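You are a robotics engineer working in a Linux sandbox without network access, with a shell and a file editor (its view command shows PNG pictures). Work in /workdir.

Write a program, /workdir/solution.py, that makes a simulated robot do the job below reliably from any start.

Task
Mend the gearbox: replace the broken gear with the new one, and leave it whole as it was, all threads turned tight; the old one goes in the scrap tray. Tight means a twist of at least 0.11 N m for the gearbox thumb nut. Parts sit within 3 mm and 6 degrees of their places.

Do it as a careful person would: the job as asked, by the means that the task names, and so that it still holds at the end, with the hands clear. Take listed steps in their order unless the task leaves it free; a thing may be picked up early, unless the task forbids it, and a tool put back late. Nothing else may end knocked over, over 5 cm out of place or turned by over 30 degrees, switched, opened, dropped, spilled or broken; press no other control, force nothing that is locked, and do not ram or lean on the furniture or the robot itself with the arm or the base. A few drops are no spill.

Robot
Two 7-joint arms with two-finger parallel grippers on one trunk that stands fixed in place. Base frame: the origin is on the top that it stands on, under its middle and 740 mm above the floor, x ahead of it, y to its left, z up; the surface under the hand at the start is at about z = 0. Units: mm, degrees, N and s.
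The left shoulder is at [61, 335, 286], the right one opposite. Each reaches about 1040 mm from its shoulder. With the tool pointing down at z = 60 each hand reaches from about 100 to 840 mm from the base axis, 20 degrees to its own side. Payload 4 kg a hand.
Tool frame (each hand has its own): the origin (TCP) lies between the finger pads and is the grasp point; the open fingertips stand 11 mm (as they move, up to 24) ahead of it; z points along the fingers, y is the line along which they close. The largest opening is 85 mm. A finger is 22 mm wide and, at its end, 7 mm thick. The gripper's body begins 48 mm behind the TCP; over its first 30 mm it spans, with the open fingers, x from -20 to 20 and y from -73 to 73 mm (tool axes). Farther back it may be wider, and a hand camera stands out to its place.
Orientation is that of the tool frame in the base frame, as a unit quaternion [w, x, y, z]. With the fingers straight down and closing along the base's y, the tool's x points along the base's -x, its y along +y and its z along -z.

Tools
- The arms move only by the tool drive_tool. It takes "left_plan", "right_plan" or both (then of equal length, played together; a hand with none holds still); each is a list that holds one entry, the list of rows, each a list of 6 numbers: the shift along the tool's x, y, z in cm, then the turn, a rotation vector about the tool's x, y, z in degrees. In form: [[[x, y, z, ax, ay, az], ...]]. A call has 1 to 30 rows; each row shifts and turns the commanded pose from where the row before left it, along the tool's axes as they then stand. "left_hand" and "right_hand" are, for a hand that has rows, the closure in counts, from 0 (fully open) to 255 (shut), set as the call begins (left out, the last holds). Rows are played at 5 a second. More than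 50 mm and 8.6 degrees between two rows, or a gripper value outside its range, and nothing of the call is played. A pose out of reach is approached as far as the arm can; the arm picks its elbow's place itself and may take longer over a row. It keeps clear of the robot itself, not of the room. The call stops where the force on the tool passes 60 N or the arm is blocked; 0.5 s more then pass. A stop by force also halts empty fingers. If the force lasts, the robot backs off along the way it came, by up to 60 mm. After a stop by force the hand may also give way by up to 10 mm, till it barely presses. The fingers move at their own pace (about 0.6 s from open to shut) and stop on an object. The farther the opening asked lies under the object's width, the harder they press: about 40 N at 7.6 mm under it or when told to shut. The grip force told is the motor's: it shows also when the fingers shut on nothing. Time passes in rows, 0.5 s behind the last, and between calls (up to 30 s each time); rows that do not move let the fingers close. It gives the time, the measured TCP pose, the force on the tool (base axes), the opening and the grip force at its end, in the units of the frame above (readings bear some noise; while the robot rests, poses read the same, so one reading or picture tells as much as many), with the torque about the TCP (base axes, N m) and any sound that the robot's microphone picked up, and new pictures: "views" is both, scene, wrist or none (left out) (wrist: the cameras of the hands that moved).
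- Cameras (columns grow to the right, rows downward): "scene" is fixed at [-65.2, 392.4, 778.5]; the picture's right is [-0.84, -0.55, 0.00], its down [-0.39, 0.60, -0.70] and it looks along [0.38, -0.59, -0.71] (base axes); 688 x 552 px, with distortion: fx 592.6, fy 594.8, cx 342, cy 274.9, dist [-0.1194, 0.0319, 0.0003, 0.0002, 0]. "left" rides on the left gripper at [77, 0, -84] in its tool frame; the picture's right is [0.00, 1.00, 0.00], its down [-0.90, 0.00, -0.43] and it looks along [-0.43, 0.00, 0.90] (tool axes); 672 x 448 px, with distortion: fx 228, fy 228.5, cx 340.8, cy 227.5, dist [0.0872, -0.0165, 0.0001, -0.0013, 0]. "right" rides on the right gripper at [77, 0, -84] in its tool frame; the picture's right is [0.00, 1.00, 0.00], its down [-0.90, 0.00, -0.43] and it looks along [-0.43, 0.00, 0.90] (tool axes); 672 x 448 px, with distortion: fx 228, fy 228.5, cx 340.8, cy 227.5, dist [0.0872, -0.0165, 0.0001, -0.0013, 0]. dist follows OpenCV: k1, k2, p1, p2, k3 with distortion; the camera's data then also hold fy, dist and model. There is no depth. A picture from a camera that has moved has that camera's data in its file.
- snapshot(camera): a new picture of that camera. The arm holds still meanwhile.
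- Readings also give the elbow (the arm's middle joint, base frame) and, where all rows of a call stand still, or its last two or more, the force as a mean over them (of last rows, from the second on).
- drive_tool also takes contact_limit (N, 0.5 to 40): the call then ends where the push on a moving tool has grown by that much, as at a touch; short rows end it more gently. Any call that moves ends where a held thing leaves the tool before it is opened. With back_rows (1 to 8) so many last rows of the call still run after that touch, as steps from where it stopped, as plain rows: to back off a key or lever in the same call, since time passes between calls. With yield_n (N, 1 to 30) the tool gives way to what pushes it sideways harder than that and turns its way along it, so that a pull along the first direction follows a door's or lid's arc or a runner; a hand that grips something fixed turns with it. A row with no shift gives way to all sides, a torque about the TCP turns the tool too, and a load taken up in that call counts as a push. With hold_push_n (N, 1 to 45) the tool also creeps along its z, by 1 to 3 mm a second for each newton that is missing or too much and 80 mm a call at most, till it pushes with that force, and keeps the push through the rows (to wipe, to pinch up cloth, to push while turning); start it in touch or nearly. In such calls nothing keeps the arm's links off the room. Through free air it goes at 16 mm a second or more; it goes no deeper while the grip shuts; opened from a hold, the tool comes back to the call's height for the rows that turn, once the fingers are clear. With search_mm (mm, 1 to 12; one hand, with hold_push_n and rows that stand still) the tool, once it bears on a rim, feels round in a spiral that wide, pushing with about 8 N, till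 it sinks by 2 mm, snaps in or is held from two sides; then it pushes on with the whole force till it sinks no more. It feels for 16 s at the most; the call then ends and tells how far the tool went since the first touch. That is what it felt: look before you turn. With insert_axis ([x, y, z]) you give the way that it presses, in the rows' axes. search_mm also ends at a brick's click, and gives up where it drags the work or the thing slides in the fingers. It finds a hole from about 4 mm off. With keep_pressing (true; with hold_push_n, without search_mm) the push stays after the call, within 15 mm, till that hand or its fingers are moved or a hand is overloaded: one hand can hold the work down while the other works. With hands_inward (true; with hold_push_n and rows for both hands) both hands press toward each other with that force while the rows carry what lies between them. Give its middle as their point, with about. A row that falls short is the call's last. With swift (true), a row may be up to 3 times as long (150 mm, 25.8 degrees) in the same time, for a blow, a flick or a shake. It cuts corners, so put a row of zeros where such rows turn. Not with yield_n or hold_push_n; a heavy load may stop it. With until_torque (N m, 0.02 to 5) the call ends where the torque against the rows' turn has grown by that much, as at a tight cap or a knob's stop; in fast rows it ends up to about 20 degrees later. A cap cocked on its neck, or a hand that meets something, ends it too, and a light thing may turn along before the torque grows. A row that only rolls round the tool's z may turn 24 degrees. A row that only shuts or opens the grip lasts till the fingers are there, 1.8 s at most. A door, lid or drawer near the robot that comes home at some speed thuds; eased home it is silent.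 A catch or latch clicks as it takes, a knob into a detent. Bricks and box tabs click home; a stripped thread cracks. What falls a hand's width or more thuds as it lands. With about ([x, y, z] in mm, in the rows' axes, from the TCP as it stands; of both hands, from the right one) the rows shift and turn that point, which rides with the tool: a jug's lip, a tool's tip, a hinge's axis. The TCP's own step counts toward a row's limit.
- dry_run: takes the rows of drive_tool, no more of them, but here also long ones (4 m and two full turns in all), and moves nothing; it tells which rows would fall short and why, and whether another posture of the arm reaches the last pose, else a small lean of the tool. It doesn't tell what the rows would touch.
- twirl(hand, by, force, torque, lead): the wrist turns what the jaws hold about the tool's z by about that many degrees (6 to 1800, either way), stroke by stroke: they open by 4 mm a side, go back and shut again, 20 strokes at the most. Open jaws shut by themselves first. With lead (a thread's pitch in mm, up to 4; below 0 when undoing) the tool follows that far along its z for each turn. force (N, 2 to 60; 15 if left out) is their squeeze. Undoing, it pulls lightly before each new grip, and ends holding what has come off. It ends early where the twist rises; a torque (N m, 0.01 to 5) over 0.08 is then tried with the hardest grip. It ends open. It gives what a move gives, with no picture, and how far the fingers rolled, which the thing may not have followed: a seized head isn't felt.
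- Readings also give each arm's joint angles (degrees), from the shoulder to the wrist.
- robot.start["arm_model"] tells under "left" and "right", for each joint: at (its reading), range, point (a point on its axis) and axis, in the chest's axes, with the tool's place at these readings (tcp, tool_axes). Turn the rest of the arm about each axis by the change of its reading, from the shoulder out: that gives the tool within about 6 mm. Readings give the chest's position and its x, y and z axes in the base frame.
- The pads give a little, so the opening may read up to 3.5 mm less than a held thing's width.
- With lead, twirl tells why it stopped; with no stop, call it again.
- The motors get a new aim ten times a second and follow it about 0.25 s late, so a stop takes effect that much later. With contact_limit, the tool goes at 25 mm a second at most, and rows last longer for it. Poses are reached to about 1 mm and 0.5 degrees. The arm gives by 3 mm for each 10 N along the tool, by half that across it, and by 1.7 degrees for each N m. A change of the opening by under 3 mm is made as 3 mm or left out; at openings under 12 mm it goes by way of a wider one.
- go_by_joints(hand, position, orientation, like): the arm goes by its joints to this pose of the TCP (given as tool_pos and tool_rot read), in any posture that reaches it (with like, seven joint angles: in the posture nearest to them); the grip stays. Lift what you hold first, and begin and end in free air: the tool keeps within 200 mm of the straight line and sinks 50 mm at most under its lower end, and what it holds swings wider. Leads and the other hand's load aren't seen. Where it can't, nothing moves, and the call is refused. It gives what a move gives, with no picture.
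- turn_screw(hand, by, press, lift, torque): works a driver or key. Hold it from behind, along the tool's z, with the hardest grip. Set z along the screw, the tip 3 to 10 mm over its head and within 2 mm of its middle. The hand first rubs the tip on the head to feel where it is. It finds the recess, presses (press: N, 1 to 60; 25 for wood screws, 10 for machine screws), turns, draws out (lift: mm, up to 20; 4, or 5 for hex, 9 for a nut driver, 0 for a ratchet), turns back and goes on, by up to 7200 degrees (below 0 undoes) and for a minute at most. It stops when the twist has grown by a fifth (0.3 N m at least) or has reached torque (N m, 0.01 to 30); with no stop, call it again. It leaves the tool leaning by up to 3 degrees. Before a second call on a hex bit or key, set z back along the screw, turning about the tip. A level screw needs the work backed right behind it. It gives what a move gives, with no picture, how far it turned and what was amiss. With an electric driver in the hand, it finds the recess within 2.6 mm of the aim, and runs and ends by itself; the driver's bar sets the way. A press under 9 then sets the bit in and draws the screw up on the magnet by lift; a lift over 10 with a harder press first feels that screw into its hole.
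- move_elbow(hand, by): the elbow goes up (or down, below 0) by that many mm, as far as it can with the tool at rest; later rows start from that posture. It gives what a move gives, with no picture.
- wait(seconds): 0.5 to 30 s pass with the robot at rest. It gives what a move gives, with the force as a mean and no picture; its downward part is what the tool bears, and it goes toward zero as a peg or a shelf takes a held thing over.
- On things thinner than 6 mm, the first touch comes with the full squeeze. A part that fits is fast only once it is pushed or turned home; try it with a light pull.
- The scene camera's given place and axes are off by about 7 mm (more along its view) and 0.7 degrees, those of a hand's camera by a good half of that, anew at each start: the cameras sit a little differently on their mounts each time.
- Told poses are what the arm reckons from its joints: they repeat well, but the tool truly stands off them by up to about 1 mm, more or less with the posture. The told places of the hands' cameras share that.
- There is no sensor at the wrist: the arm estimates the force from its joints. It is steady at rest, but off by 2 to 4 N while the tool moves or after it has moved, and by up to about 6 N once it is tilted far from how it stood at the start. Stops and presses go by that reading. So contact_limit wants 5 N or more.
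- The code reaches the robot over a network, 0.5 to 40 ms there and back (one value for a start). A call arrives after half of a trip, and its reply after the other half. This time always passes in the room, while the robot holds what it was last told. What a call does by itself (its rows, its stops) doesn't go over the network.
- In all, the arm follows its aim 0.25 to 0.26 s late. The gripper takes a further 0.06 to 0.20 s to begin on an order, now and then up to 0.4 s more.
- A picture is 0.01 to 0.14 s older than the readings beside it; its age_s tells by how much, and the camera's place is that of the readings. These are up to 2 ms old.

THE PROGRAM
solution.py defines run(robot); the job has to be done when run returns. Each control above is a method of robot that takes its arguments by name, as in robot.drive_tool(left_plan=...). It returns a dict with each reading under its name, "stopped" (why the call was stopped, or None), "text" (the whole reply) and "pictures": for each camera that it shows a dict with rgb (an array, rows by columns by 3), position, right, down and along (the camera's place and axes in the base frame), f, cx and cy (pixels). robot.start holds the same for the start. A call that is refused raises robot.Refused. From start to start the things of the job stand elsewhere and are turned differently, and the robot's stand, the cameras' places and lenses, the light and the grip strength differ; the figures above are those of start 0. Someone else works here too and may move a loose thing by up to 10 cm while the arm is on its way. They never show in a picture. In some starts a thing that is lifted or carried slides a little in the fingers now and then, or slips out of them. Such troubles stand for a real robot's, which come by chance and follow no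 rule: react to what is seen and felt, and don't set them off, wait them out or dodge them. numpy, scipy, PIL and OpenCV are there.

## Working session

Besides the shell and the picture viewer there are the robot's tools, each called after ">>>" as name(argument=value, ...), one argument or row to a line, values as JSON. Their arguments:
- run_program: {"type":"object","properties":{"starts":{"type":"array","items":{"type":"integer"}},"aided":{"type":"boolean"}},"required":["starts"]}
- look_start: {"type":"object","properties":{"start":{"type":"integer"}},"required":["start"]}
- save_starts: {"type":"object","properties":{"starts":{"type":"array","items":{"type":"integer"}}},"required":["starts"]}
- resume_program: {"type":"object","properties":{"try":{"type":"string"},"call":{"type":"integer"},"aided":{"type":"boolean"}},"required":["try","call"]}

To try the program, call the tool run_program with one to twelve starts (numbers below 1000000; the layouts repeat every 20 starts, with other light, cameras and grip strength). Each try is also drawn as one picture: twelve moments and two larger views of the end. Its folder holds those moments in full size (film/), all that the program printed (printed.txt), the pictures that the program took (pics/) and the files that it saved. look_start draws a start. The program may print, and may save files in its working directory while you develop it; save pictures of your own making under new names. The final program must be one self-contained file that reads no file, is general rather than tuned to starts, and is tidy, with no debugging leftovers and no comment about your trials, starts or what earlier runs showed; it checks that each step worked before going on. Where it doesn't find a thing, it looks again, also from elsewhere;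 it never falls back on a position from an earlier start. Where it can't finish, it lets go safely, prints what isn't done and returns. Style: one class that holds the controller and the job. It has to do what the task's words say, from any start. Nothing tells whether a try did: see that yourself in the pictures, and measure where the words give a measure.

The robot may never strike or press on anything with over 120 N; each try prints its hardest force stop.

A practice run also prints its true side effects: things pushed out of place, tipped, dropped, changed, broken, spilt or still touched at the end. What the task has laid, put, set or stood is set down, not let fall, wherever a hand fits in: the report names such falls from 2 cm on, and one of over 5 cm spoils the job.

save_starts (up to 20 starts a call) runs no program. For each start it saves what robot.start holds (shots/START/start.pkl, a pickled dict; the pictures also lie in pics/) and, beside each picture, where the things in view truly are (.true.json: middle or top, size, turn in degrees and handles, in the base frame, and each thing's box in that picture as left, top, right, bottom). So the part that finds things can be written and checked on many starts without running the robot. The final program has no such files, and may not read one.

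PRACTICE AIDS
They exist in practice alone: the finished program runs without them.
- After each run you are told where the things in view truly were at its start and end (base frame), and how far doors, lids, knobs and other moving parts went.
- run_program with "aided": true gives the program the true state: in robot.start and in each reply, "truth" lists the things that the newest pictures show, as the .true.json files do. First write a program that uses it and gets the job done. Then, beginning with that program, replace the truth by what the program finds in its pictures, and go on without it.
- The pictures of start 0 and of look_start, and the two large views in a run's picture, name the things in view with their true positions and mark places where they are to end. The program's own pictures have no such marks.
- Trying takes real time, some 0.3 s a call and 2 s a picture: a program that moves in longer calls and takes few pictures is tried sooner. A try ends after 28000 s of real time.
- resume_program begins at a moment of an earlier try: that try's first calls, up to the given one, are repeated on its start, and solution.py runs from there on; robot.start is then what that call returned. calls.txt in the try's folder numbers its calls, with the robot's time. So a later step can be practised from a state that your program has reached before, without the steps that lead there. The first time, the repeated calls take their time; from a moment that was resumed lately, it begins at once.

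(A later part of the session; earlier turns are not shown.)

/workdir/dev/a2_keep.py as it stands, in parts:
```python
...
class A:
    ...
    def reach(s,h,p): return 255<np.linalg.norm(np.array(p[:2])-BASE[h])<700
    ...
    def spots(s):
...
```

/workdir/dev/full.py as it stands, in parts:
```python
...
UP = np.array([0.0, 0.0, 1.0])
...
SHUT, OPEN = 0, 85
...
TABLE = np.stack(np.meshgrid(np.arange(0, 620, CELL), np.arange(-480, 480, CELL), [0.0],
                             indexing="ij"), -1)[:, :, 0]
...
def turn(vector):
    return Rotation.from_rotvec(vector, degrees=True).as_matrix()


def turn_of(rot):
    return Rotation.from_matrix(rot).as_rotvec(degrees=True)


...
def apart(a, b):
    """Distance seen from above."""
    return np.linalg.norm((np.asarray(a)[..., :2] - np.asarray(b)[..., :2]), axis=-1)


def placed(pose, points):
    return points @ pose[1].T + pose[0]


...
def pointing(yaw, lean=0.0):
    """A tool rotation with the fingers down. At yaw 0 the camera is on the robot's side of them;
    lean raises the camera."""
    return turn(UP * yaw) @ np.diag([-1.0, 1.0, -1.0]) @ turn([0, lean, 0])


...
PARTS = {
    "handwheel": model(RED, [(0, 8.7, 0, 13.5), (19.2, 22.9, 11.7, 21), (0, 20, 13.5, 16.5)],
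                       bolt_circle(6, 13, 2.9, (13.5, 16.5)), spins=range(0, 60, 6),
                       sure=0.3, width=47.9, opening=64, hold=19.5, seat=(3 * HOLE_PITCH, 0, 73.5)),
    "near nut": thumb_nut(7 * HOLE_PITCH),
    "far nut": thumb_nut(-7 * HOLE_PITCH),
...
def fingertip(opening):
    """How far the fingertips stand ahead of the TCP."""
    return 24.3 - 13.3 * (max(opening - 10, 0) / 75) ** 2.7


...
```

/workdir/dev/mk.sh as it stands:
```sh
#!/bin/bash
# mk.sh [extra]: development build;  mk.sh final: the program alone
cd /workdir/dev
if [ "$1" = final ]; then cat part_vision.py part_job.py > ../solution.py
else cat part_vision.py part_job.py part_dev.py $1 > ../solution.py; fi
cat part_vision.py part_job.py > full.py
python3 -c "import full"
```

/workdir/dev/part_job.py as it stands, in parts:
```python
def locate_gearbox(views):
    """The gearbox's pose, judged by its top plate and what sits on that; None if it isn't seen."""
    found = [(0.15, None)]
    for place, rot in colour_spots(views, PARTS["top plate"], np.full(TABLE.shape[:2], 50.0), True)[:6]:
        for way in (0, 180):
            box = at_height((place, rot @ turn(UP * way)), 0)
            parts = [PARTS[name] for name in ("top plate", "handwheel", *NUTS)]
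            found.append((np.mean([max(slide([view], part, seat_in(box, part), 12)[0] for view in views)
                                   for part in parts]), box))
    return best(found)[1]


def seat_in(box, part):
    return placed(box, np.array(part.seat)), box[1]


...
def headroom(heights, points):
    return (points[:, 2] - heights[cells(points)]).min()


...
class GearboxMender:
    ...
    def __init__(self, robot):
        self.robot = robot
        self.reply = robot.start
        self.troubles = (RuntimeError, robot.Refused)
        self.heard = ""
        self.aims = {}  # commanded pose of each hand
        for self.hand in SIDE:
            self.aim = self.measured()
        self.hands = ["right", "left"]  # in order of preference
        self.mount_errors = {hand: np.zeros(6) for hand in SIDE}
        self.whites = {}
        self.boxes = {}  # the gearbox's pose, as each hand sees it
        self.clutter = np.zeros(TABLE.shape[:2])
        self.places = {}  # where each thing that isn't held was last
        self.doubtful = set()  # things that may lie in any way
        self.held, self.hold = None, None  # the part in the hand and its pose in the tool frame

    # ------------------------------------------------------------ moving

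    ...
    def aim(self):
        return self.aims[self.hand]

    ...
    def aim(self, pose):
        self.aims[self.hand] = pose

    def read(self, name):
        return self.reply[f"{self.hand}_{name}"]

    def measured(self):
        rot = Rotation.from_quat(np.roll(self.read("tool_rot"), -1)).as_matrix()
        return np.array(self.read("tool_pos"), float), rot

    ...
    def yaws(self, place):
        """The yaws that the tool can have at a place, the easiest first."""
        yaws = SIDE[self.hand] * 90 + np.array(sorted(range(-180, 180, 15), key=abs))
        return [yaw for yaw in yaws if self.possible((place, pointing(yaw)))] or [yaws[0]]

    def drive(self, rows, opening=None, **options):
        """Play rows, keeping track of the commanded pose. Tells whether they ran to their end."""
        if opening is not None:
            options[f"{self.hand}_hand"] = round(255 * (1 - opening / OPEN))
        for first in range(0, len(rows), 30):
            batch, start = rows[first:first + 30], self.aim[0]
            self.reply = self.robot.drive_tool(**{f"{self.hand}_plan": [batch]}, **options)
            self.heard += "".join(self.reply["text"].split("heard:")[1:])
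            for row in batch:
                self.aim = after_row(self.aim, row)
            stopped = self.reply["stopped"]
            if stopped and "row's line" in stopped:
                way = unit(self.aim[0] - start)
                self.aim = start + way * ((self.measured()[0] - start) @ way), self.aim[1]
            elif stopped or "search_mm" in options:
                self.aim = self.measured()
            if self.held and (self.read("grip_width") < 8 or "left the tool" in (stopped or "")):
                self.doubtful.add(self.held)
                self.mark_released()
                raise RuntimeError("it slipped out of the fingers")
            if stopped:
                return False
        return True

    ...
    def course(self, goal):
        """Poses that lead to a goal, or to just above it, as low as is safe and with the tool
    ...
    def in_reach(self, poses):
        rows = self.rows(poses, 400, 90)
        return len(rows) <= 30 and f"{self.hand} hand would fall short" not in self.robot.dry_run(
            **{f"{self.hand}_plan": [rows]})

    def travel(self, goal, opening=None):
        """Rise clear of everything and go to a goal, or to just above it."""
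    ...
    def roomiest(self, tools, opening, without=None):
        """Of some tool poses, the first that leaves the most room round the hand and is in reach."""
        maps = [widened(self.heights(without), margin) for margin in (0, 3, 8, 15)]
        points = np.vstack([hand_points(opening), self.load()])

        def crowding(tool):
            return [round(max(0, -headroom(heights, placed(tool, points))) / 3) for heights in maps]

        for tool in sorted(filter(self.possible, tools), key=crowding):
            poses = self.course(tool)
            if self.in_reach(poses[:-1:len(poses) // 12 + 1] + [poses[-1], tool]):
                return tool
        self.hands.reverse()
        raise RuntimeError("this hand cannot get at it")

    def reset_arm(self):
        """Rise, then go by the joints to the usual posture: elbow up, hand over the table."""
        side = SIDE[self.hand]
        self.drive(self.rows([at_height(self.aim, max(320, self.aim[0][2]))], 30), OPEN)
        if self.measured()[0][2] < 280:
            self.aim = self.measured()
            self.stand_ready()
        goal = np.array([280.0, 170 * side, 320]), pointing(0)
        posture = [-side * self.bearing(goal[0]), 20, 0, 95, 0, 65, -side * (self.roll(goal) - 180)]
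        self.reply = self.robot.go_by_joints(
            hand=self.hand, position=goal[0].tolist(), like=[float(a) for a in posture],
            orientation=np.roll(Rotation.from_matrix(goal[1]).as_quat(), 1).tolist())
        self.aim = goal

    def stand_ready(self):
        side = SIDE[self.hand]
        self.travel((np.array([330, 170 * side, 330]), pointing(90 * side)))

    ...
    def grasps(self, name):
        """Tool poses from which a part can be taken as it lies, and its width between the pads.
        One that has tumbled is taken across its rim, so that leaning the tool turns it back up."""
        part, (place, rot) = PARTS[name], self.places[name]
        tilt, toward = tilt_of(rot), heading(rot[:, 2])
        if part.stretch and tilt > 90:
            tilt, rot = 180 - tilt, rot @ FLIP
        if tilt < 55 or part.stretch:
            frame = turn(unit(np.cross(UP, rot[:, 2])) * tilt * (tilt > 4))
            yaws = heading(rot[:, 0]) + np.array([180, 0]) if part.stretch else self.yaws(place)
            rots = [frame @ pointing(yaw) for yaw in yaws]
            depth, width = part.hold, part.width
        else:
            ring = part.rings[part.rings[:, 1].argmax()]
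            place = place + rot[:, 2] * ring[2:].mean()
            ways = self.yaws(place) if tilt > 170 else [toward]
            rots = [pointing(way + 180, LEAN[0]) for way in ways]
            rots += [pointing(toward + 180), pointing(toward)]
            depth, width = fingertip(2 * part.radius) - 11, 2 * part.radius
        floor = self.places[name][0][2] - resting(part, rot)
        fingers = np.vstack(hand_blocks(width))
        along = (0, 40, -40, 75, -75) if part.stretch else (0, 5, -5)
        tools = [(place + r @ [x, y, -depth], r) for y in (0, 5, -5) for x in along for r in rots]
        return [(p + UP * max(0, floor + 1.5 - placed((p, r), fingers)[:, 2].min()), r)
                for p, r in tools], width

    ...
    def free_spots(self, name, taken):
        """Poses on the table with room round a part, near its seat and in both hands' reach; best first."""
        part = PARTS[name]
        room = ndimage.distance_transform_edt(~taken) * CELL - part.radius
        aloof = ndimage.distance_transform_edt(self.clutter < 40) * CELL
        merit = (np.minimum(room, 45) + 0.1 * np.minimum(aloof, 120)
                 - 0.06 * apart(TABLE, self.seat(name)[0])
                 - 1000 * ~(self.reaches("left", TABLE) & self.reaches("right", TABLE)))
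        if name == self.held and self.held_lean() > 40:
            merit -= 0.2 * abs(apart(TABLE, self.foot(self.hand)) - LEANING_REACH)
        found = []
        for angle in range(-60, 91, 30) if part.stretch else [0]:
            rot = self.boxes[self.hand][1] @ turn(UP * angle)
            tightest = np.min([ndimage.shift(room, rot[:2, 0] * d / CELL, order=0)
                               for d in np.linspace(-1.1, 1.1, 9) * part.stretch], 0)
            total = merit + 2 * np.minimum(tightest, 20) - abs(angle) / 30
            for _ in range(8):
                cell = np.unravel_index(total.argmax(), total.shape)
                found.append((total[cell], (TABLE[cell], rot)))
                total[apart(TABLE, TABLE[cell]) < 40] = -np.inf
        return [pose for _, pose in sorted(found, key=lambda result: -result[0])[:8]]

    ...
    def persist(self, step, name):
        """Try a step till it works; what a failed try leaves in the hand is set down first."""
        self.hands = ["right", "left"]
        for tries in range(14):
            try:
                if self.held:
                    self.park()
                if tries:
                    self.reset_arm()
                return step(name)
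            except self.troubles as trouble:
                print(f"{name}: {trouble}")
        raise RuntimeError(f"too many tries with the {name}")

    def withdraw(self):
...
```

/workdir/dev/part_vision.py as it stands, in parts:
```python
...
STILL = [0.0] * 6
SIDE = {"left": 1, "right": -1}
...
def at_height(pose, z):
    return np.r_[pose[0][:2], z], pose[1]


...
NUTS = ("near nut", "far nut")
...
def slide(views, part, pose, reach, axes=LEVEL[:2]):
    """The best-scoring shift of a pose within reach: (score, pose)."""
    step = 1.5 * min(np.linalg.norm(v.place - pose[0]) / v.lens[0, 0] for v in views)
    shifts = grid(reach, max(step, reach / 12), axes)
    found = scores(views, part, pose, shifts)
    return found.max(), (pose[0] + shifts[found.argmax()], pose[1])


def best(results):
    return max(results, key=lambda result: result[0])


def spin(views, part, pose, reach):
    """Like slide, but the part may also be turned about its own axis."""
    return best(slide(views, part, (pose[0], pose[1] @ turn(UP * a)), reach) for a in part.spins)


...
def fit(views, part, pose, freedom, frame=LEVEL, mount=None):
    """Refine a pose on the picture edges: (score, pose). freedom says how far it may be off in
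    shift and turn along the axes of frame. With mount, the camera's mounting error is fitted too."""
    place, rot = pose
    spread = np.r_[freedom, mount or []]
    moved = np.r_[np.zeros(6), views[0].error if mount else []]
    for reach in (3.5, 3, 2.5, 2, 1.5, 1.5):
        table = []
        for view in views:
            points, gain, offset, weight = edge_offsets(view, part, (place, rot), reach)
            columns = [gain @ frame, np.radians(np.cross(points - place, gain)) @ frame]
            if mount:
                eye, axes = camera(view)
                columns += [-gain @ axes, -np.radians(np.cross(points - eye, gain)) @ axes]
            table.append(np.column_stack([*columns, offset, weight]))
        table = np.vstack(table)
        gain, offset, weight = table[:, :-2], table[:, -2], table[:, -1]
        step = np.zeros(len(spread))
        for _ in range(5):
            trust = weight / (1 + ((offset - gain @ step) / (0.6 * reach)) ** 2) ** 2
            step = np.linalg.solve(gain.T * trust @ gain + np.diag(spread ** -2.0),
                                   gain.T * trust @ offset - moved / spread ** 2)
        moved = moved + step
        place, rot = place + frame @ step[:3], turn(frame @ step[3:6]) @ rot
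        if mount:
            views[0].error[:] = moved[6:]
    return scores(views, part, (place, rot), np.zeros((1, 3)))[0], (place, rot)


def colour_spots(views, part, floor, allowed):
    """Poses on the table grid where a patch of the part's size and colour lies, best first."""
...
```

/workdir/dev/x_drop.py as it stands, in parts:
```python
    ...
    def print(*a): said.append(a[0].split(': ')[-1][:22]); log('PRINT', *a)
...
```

View /workdir/runs/036_start11/film.png

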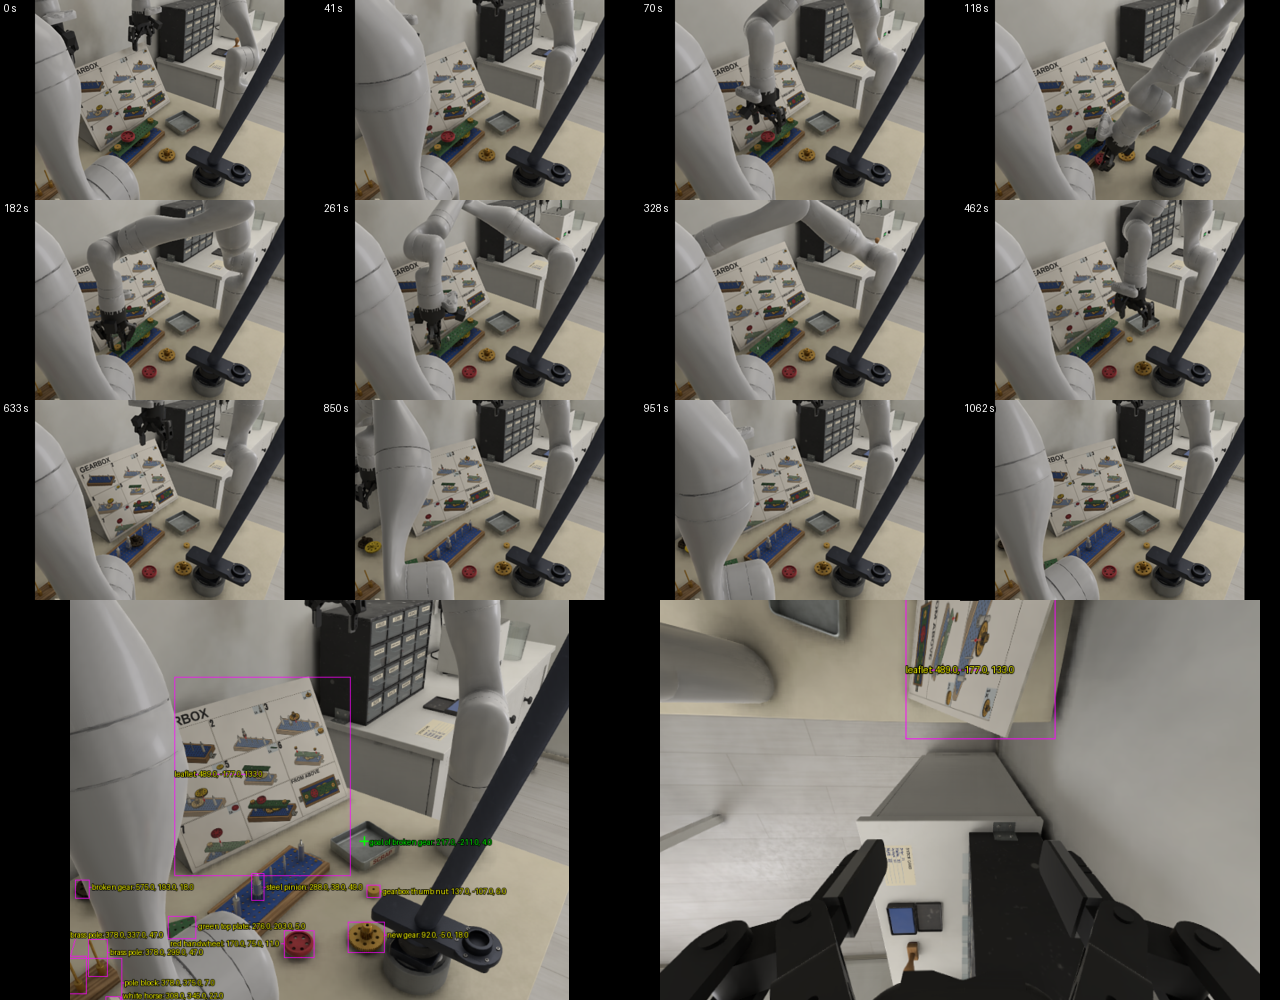

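```bash
cd /workdir; cp dev/part_job.py dev/part_job_v3.py; python3 - <<'E'
p='dev/part_job.py'; s=open(p).read()
def rep(a,b):
    global s
    assert s.count(a)==1,(a,s.count(a)); s=s.replace(a,b)
rep("""        self.held, self.hold = None, None  # the part in the hand and its pose in the tool frame
""","""        self.held, self.hold = None, None  # the part in the hand and its pose in the tool frame
        self.choice, self.failures = self.aim, []  # tool poses: the last chosen, those that failed
""")
rep("""            stopped = self.reply["stopped"]
            if stopped and "row's line" in stopped:""","""            stopped = self.reply["stopped"] or "out of reach" * ("out of reach" in self.reply["text"])
            if "row's line" in stopped:""")
rep(""""left the tool" in (stopped or "")):""",""""left the tool" in stopped):""")
rep('''        """Of some tool poses, the first that leaves the most room round the hand and is in reach."""
''','''        """Of some tool poses, the first that has not failed, leaves the most room round the hand
        and is in reach. The more it leans, the farther the hand must be able to back away from it."""
''')
rep("""        def crowding(tool):
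            return [round(max(0, -headroom(heights, placed(tool, points))) / 3) for heights in maps]

        for tool in sorted(filter(self.possible, tools), key=crowding):
            poses = self.course(tool)
            if self.in_reach(poses[:-1:len(poses) // 12 + 1] + [poses[-1], tool]):
                return tool
""","""        def drawbacks(tool):
            failed = sum(apart(tool[0], place) < 25 and abs(turn_of(tool[1].T @ rot)).max() < 8
                         for place, rot in self.failures)
            return failed, *(round(max(0, -headroom(top, placed(tool, points))) / 3) for top in maps)

        for tool in sorted(filter(self.possible, tools), key=drawbacks):
            poses, fingers = self.course(tool), tool[1][:, 2]
            away = poses[-1][0] + (UP - fingers) * 80 * apart(fingers, [0, 0]), tool[1]
            if self.in_reach(poses[:-1:len(poses) // 12 + 1] + [poses[-1], away, tool]):
                self.choice = tool
                return tool
""")
rep("""            rots = [frame @ pointing(yaw) for yaw in yaws]
            depth, width = part.hold, part.width
""","""            rots = [frame @ pointing(yaw) for yaw in yaws]
            if tilt > 25 and not part.stretch:
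                rots += [pointing(toward, tilt / 2), pointing(toward + 180, -tilt / 2)]
            depth, width = fingertip(SHUT), part.width
            place = place + frame[:, 2] * (part.hold - depth)
""")
rep("""                 - 0.06 * apart(TABLE, self.seat(name)[0])
""","""                 - 0.06 * apart(TABLE, seat) - 0.5 * np.maximum(0, TABLE[..., 0] - seat[0] - 190)
""")
rep('''        """Poses on the table with room round a part, near its seat and in both hands' reach; best first."""
        part = PARTS[name]
''','''        """Poses on the table with room round a part, best first: in both hands' reach, near its
        seat and not far behind that, where the room is not known."""
        part, seat = PARTS[name], self.seat(name)[0]
''')
rep("""        self.hands = ["right", "left"]
        for tries in range(14):""","""        self.hands, self.failures = ["right", "left"], []
        for tries in range(14):""")
rep("""                print(f"{name}: {trouble}")
""","""                print(f"{name}: {trouble}")
                self.failures.append(self.choice)
""")
open(p,'w').write(s)
E
cd dev; ./mk.sh; python3 - <<'E'
from full import *
np.set_printoptions(precision=2,suppress=True)
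for toward in (0,70):
  ax=turn(UP*toward)@turn([0,40,0])@UP
  print(ax, pointing(toward,20)[:,2], pointing(toward+180,-20)[:,2])
E
```

```text
[0.64 0.   0.77] [-0.34  0.   -0.94] [-0.34  0.   -0.94]
[0.22 0.6  0.77] [-0.12 -0.32 -0.94] [-0.12 -0.32 -0.94]
```

```bash
cd /workdir; python3 - <<'E'
p='dev/part_job.py'; s=open(p).read()
def rep(a,b):
    global s
    assert s.count(a)==1,(a,s.count(a)); s=s.replace(a,b)
rep("""            self.heard += "".join(self.reply["text"].split("heard:")[1:])
""","""            text = self.reply["text"]
            self.heard += "".join(text.split("heard:")[1:])
""")
rep("""            stopped = self.reply["stopped"] or "out of reach" * ("out of reach" in self.reply["text"])
""","""            stopped = self.reply["stopped"] or ("out of reach" if "out of reach" in text else "")
""")
rep("""        if self.measured()[0][2] < 280:
            self.aim = self.measured()
            self.stand_ready()""","""        if self.aim[0][2] < 280:
            self.stand_ready()""")
open(p,'w').write(s)
E
dev/mk.sh final; awk 'length>100{print FILENAME":"FNR": "length": "$0}' dev/part_vision.py dev/part_job.py; python3 -m pyflakes solution.py 2>&1 | head; python3 - <<'E'
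import re,ast
s=open('/workdir/solution.py').read()
t=ast.parse(s)
names=[n.name for n in ast.walk(t) if isinstance(n,ast.FunctionDef)]+[x.id for n in t.body if isinstance(n,ast.Assign) for x in ast.walk(n.targets[0]) if isinstance(x,ast.Name)]
print([n for n in names if len(re.findall(r'\b'+n+r'\b',s))<2])
E
```

```text
dev/part_vision.py:295: 104:     """1 where points are in the picture and clear of the gripper; fingers hide nothing between them."""
dev/part_vision.py:379: 101:     shift and turn along the axes of frame. With mount, the camera's mounting error is fitted too."""
dev/part_vision.py:423: 102:     return [(points[cell], turn(UP * yaws[np.argmax([r[cell] for r in response])])) for cell in peaks]
dev/part_job.py:6: 104:     for place, rot in colour_spots(views, PARTS["top plate"], np.full(TABLE.shape[:2], 50.0), True)[:6]:
dev/part_job.py:10: 104:             found.append((np.mean([max(slide([view], part, seat_in(box, part), 12)[0] for view in views)
dev/part_job.py:20: 101:     """Fit one camera's mounting error and the gearbox's pose to views from all round the gearbox."""
dev/part_job.py:33: 103:     score, pose = fit(views, plate, guess, [9, 9, 0.01, 0.01, 0.01, 9], mount=[4, 4, 6, 0.5, 0.5, 0.5])
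dev/part_job.py:194: 102:         """Go straight to a pose, unless something is felt. Tells how far the hand is from it then."""
dev/part_job.py:247: 102:         and is in reach. The more it leans, the farther the hand must be able to back away from it."""
dev/part_job.py:254: 101:             return failed, *(round(max(0, -headroom(top, placed(tool, points))) / 3) for top in maps)
dev/part_job.py:379: 104:             guess = best(spin(views, part, at_height(seat, seat[0][2] + z), 0) for z in (0, 2, 4, 6))[1]
dev/part_job.py:537: 102:             score, seen = fit([view], part, slide([view], part, pose, 4)[1], [2, 2, 0.1, 0.1, 0.1, 1])
dev/part_job.py:591: 102:         self.travel((np.array([400, part.hold * SIDE[keeper], 300]), pointing(90 * SIDE[keeper], 90)))
dev/part_job.py:672: 102:         tool = self.roomiest([at_height(t, spots[0][0][2] - (points @ t[1][2]).min()) for t in tools],
dev/part_job.py:721: 105:         return [STILL] * 3 + [[x, y, way * 0.01 * (i < advance * 10), 0, 0, way * 23] for i in range(12)]
python3.13: No module named pyflakes
['run', '__init__']
```

```bash
cd /workdir; python3 - <<'E'
def edit(p, pairs):
    s=open(p).read()
    for a,b in pairs:
        assert s.count(a)==1,(a,s.count(a)); s=s.replace(a,b)
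    open(p,'w').write(s)
edit('dev/part_vision.py',[
('''    """1 where points are in the picture and clear of the gripper; fingers hide nothing between them."""''',
 '''    """1 where points are in the picture and not hidden; the fingers hide nothing between them."""'''),
('''    """Refine a pose on the picture edges: (score, pose). freedom says how far it may be off in
    shift and turn along the axes of frame. With mount, the camera's mounting error is fitted too."""''',
 '''    """Refine a pose on the picture edges: (score, pose). freedom says how far it may be off in
    shift and turn along the axes of frame. With mount, the camera's error is fitted too."""'''),
('''    return [(points[cell], turn(UP * yaws[np.argmax([r[cell] for r in response])])) for cell in peaks]''',
 '''    best_yaw = np.take(yaws, np.argmax(response, 0))
    return [(points[cell], turn(UP * best_yaw[cell])) for cell in peaks]'''),
])
edit('dev/part_job.py',[
('''    found = [(0.15, None)]
    for place, rot in colour_spots(views, PARTS["top plate"], np.full(TABLE.shape[:2], 50.0), True)[:6]:
        for way in (0, 180):
            box = at_height((place, rot @ turn(UP * way)), 0)
            parts = [PARTS[name] for name in ("top plate", "handwheel", *NUTS)]
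            found.append((np.mean([max(slide([view], part, seat_in(box, part), 12)[0] for view in views)
                                   for part in parts]), box))
''','''    found = [(0.15, None)]
    parts = [PARTS[name] for name in ("top plate", "handwheel", *NUTS)]
    for place, rot in colour_spots(views, parts[0], np.full(TABLE.shape[:2], 50.0), True)[:6]:
        for way in (0, 180):
            box = at_height((place, rot @ turn(UP * way)), 0)
            seen = [max(slide([view], part, seat_in(box, part), 12)[0] for view in views)
                    for part in parts]
            found.append((np.mean(seen), box))
'''),
('''    """Fit one camera's mounting error and the gearbox's pose to views from all round the gearbox."""''',
 '''    """Fit one camera's mounting error and the gearbox's pose to views from all round."""'''),
('''    score, pose = fit(views, plate, guess, [9, 9, 0.01, 0.01, 0.01, 9], mount=[4, 4, 6, 0.5, 0.5, 0.5])''',
 '''    score, pose = fit(views, plate, guess, [9, 9, 0.01, 0.01, 0.01, 9],
                      mount=[4, 4, 6, 0.5, 0.5, 0.5])'''),
('''        """Go straight to a pose, unless something is felt. Tells how far the hand is from it then."""''',
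 '''        """Go straight to a pose till something is felt. Tells how far from it the hand ends."""'''),
('''        and is in reach. The more it leans, the farther the hand must be able to back away from it."""''',
 '''        and is in reach. The more it leans, the farther the hand must be able to back away."""'''),
('''            return failed, *(round(max(0, -headroom(top, placed(tool, points))) / 3) for top in maps)''',
 '''            hand = placed(tool, points)
            return failed, *(round(max(0, -headroom(heights, hand)) / 3) for heights in maps)'''),
('''            guess = best(spin(views, part, at_height(seat, seat[0][2] + z), 0) for z in (0, 2, 4, 6))[1]''',
 '''            guess = best(spin(views, part, (seat[0] + UP * z, seat[1]), 0) for z in (0, 2, 4, 6))[1]'''),
('''            score, seen = fit([view], part, slide([view], part, pose, 4)[1], [2, 2, 0.1, 0.1, 0.1, 1])''',
 '''            guess = slide([view], part, pose, 4)[1]
            score, seen = fit([view], part, guess, [2, 2, 0.1, 0.1, 0.1, 1])'''),
('''        self.travel((np.array([400, part.hold * SIDE[keeper], 300]), pointing(90 * SIDE[keeper], 90)))''',
 '''        side = SIDE[keeper]
        self.travel((np.array([400, part.hold * side, 300]), pointing(90 * side, 90)))'''),
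('''        tool = self.roomiest([at_height(t, spots[0][0][2] - (points @ t[1][2]).min()) for t in tools],
                             opening)''',
 '''        tools = [at_height(tool, spots[0][0][2] - (points @ tool[1][2]).min()) for tool in tools]
        tool = self.roomiest(tools, opening)'''),
('''        return [STILL] * 3 + [[x, y, way * 0.01 * (i < advance * 10), 0, 0, way * 23] for i in range(12)]''',
 '''        feeds = [way * 0.01 * (i < advance * 10) for i in range(12)]
        return [STILL] * 3 + [[x, y, feed, 0, 0, way * 23] for feed in feeds]'''),
])
E
dev/mk.sh final; awk 'length>100{print FILENAME":"FNR": "length": "$0}' solution.py; grep -n "def find\|def inspect" solution.py; sed -n '/def withdraw/,$p' solution.py | head -5
```

```text
856:    def inspect(self, name, place):
884:    def find(self, name, *next_places):
    def withdraw(self):
        """Set down whatever is still held, right here if need be, and take the hand away."""
        try:
            if self.held:
                self.park()
```

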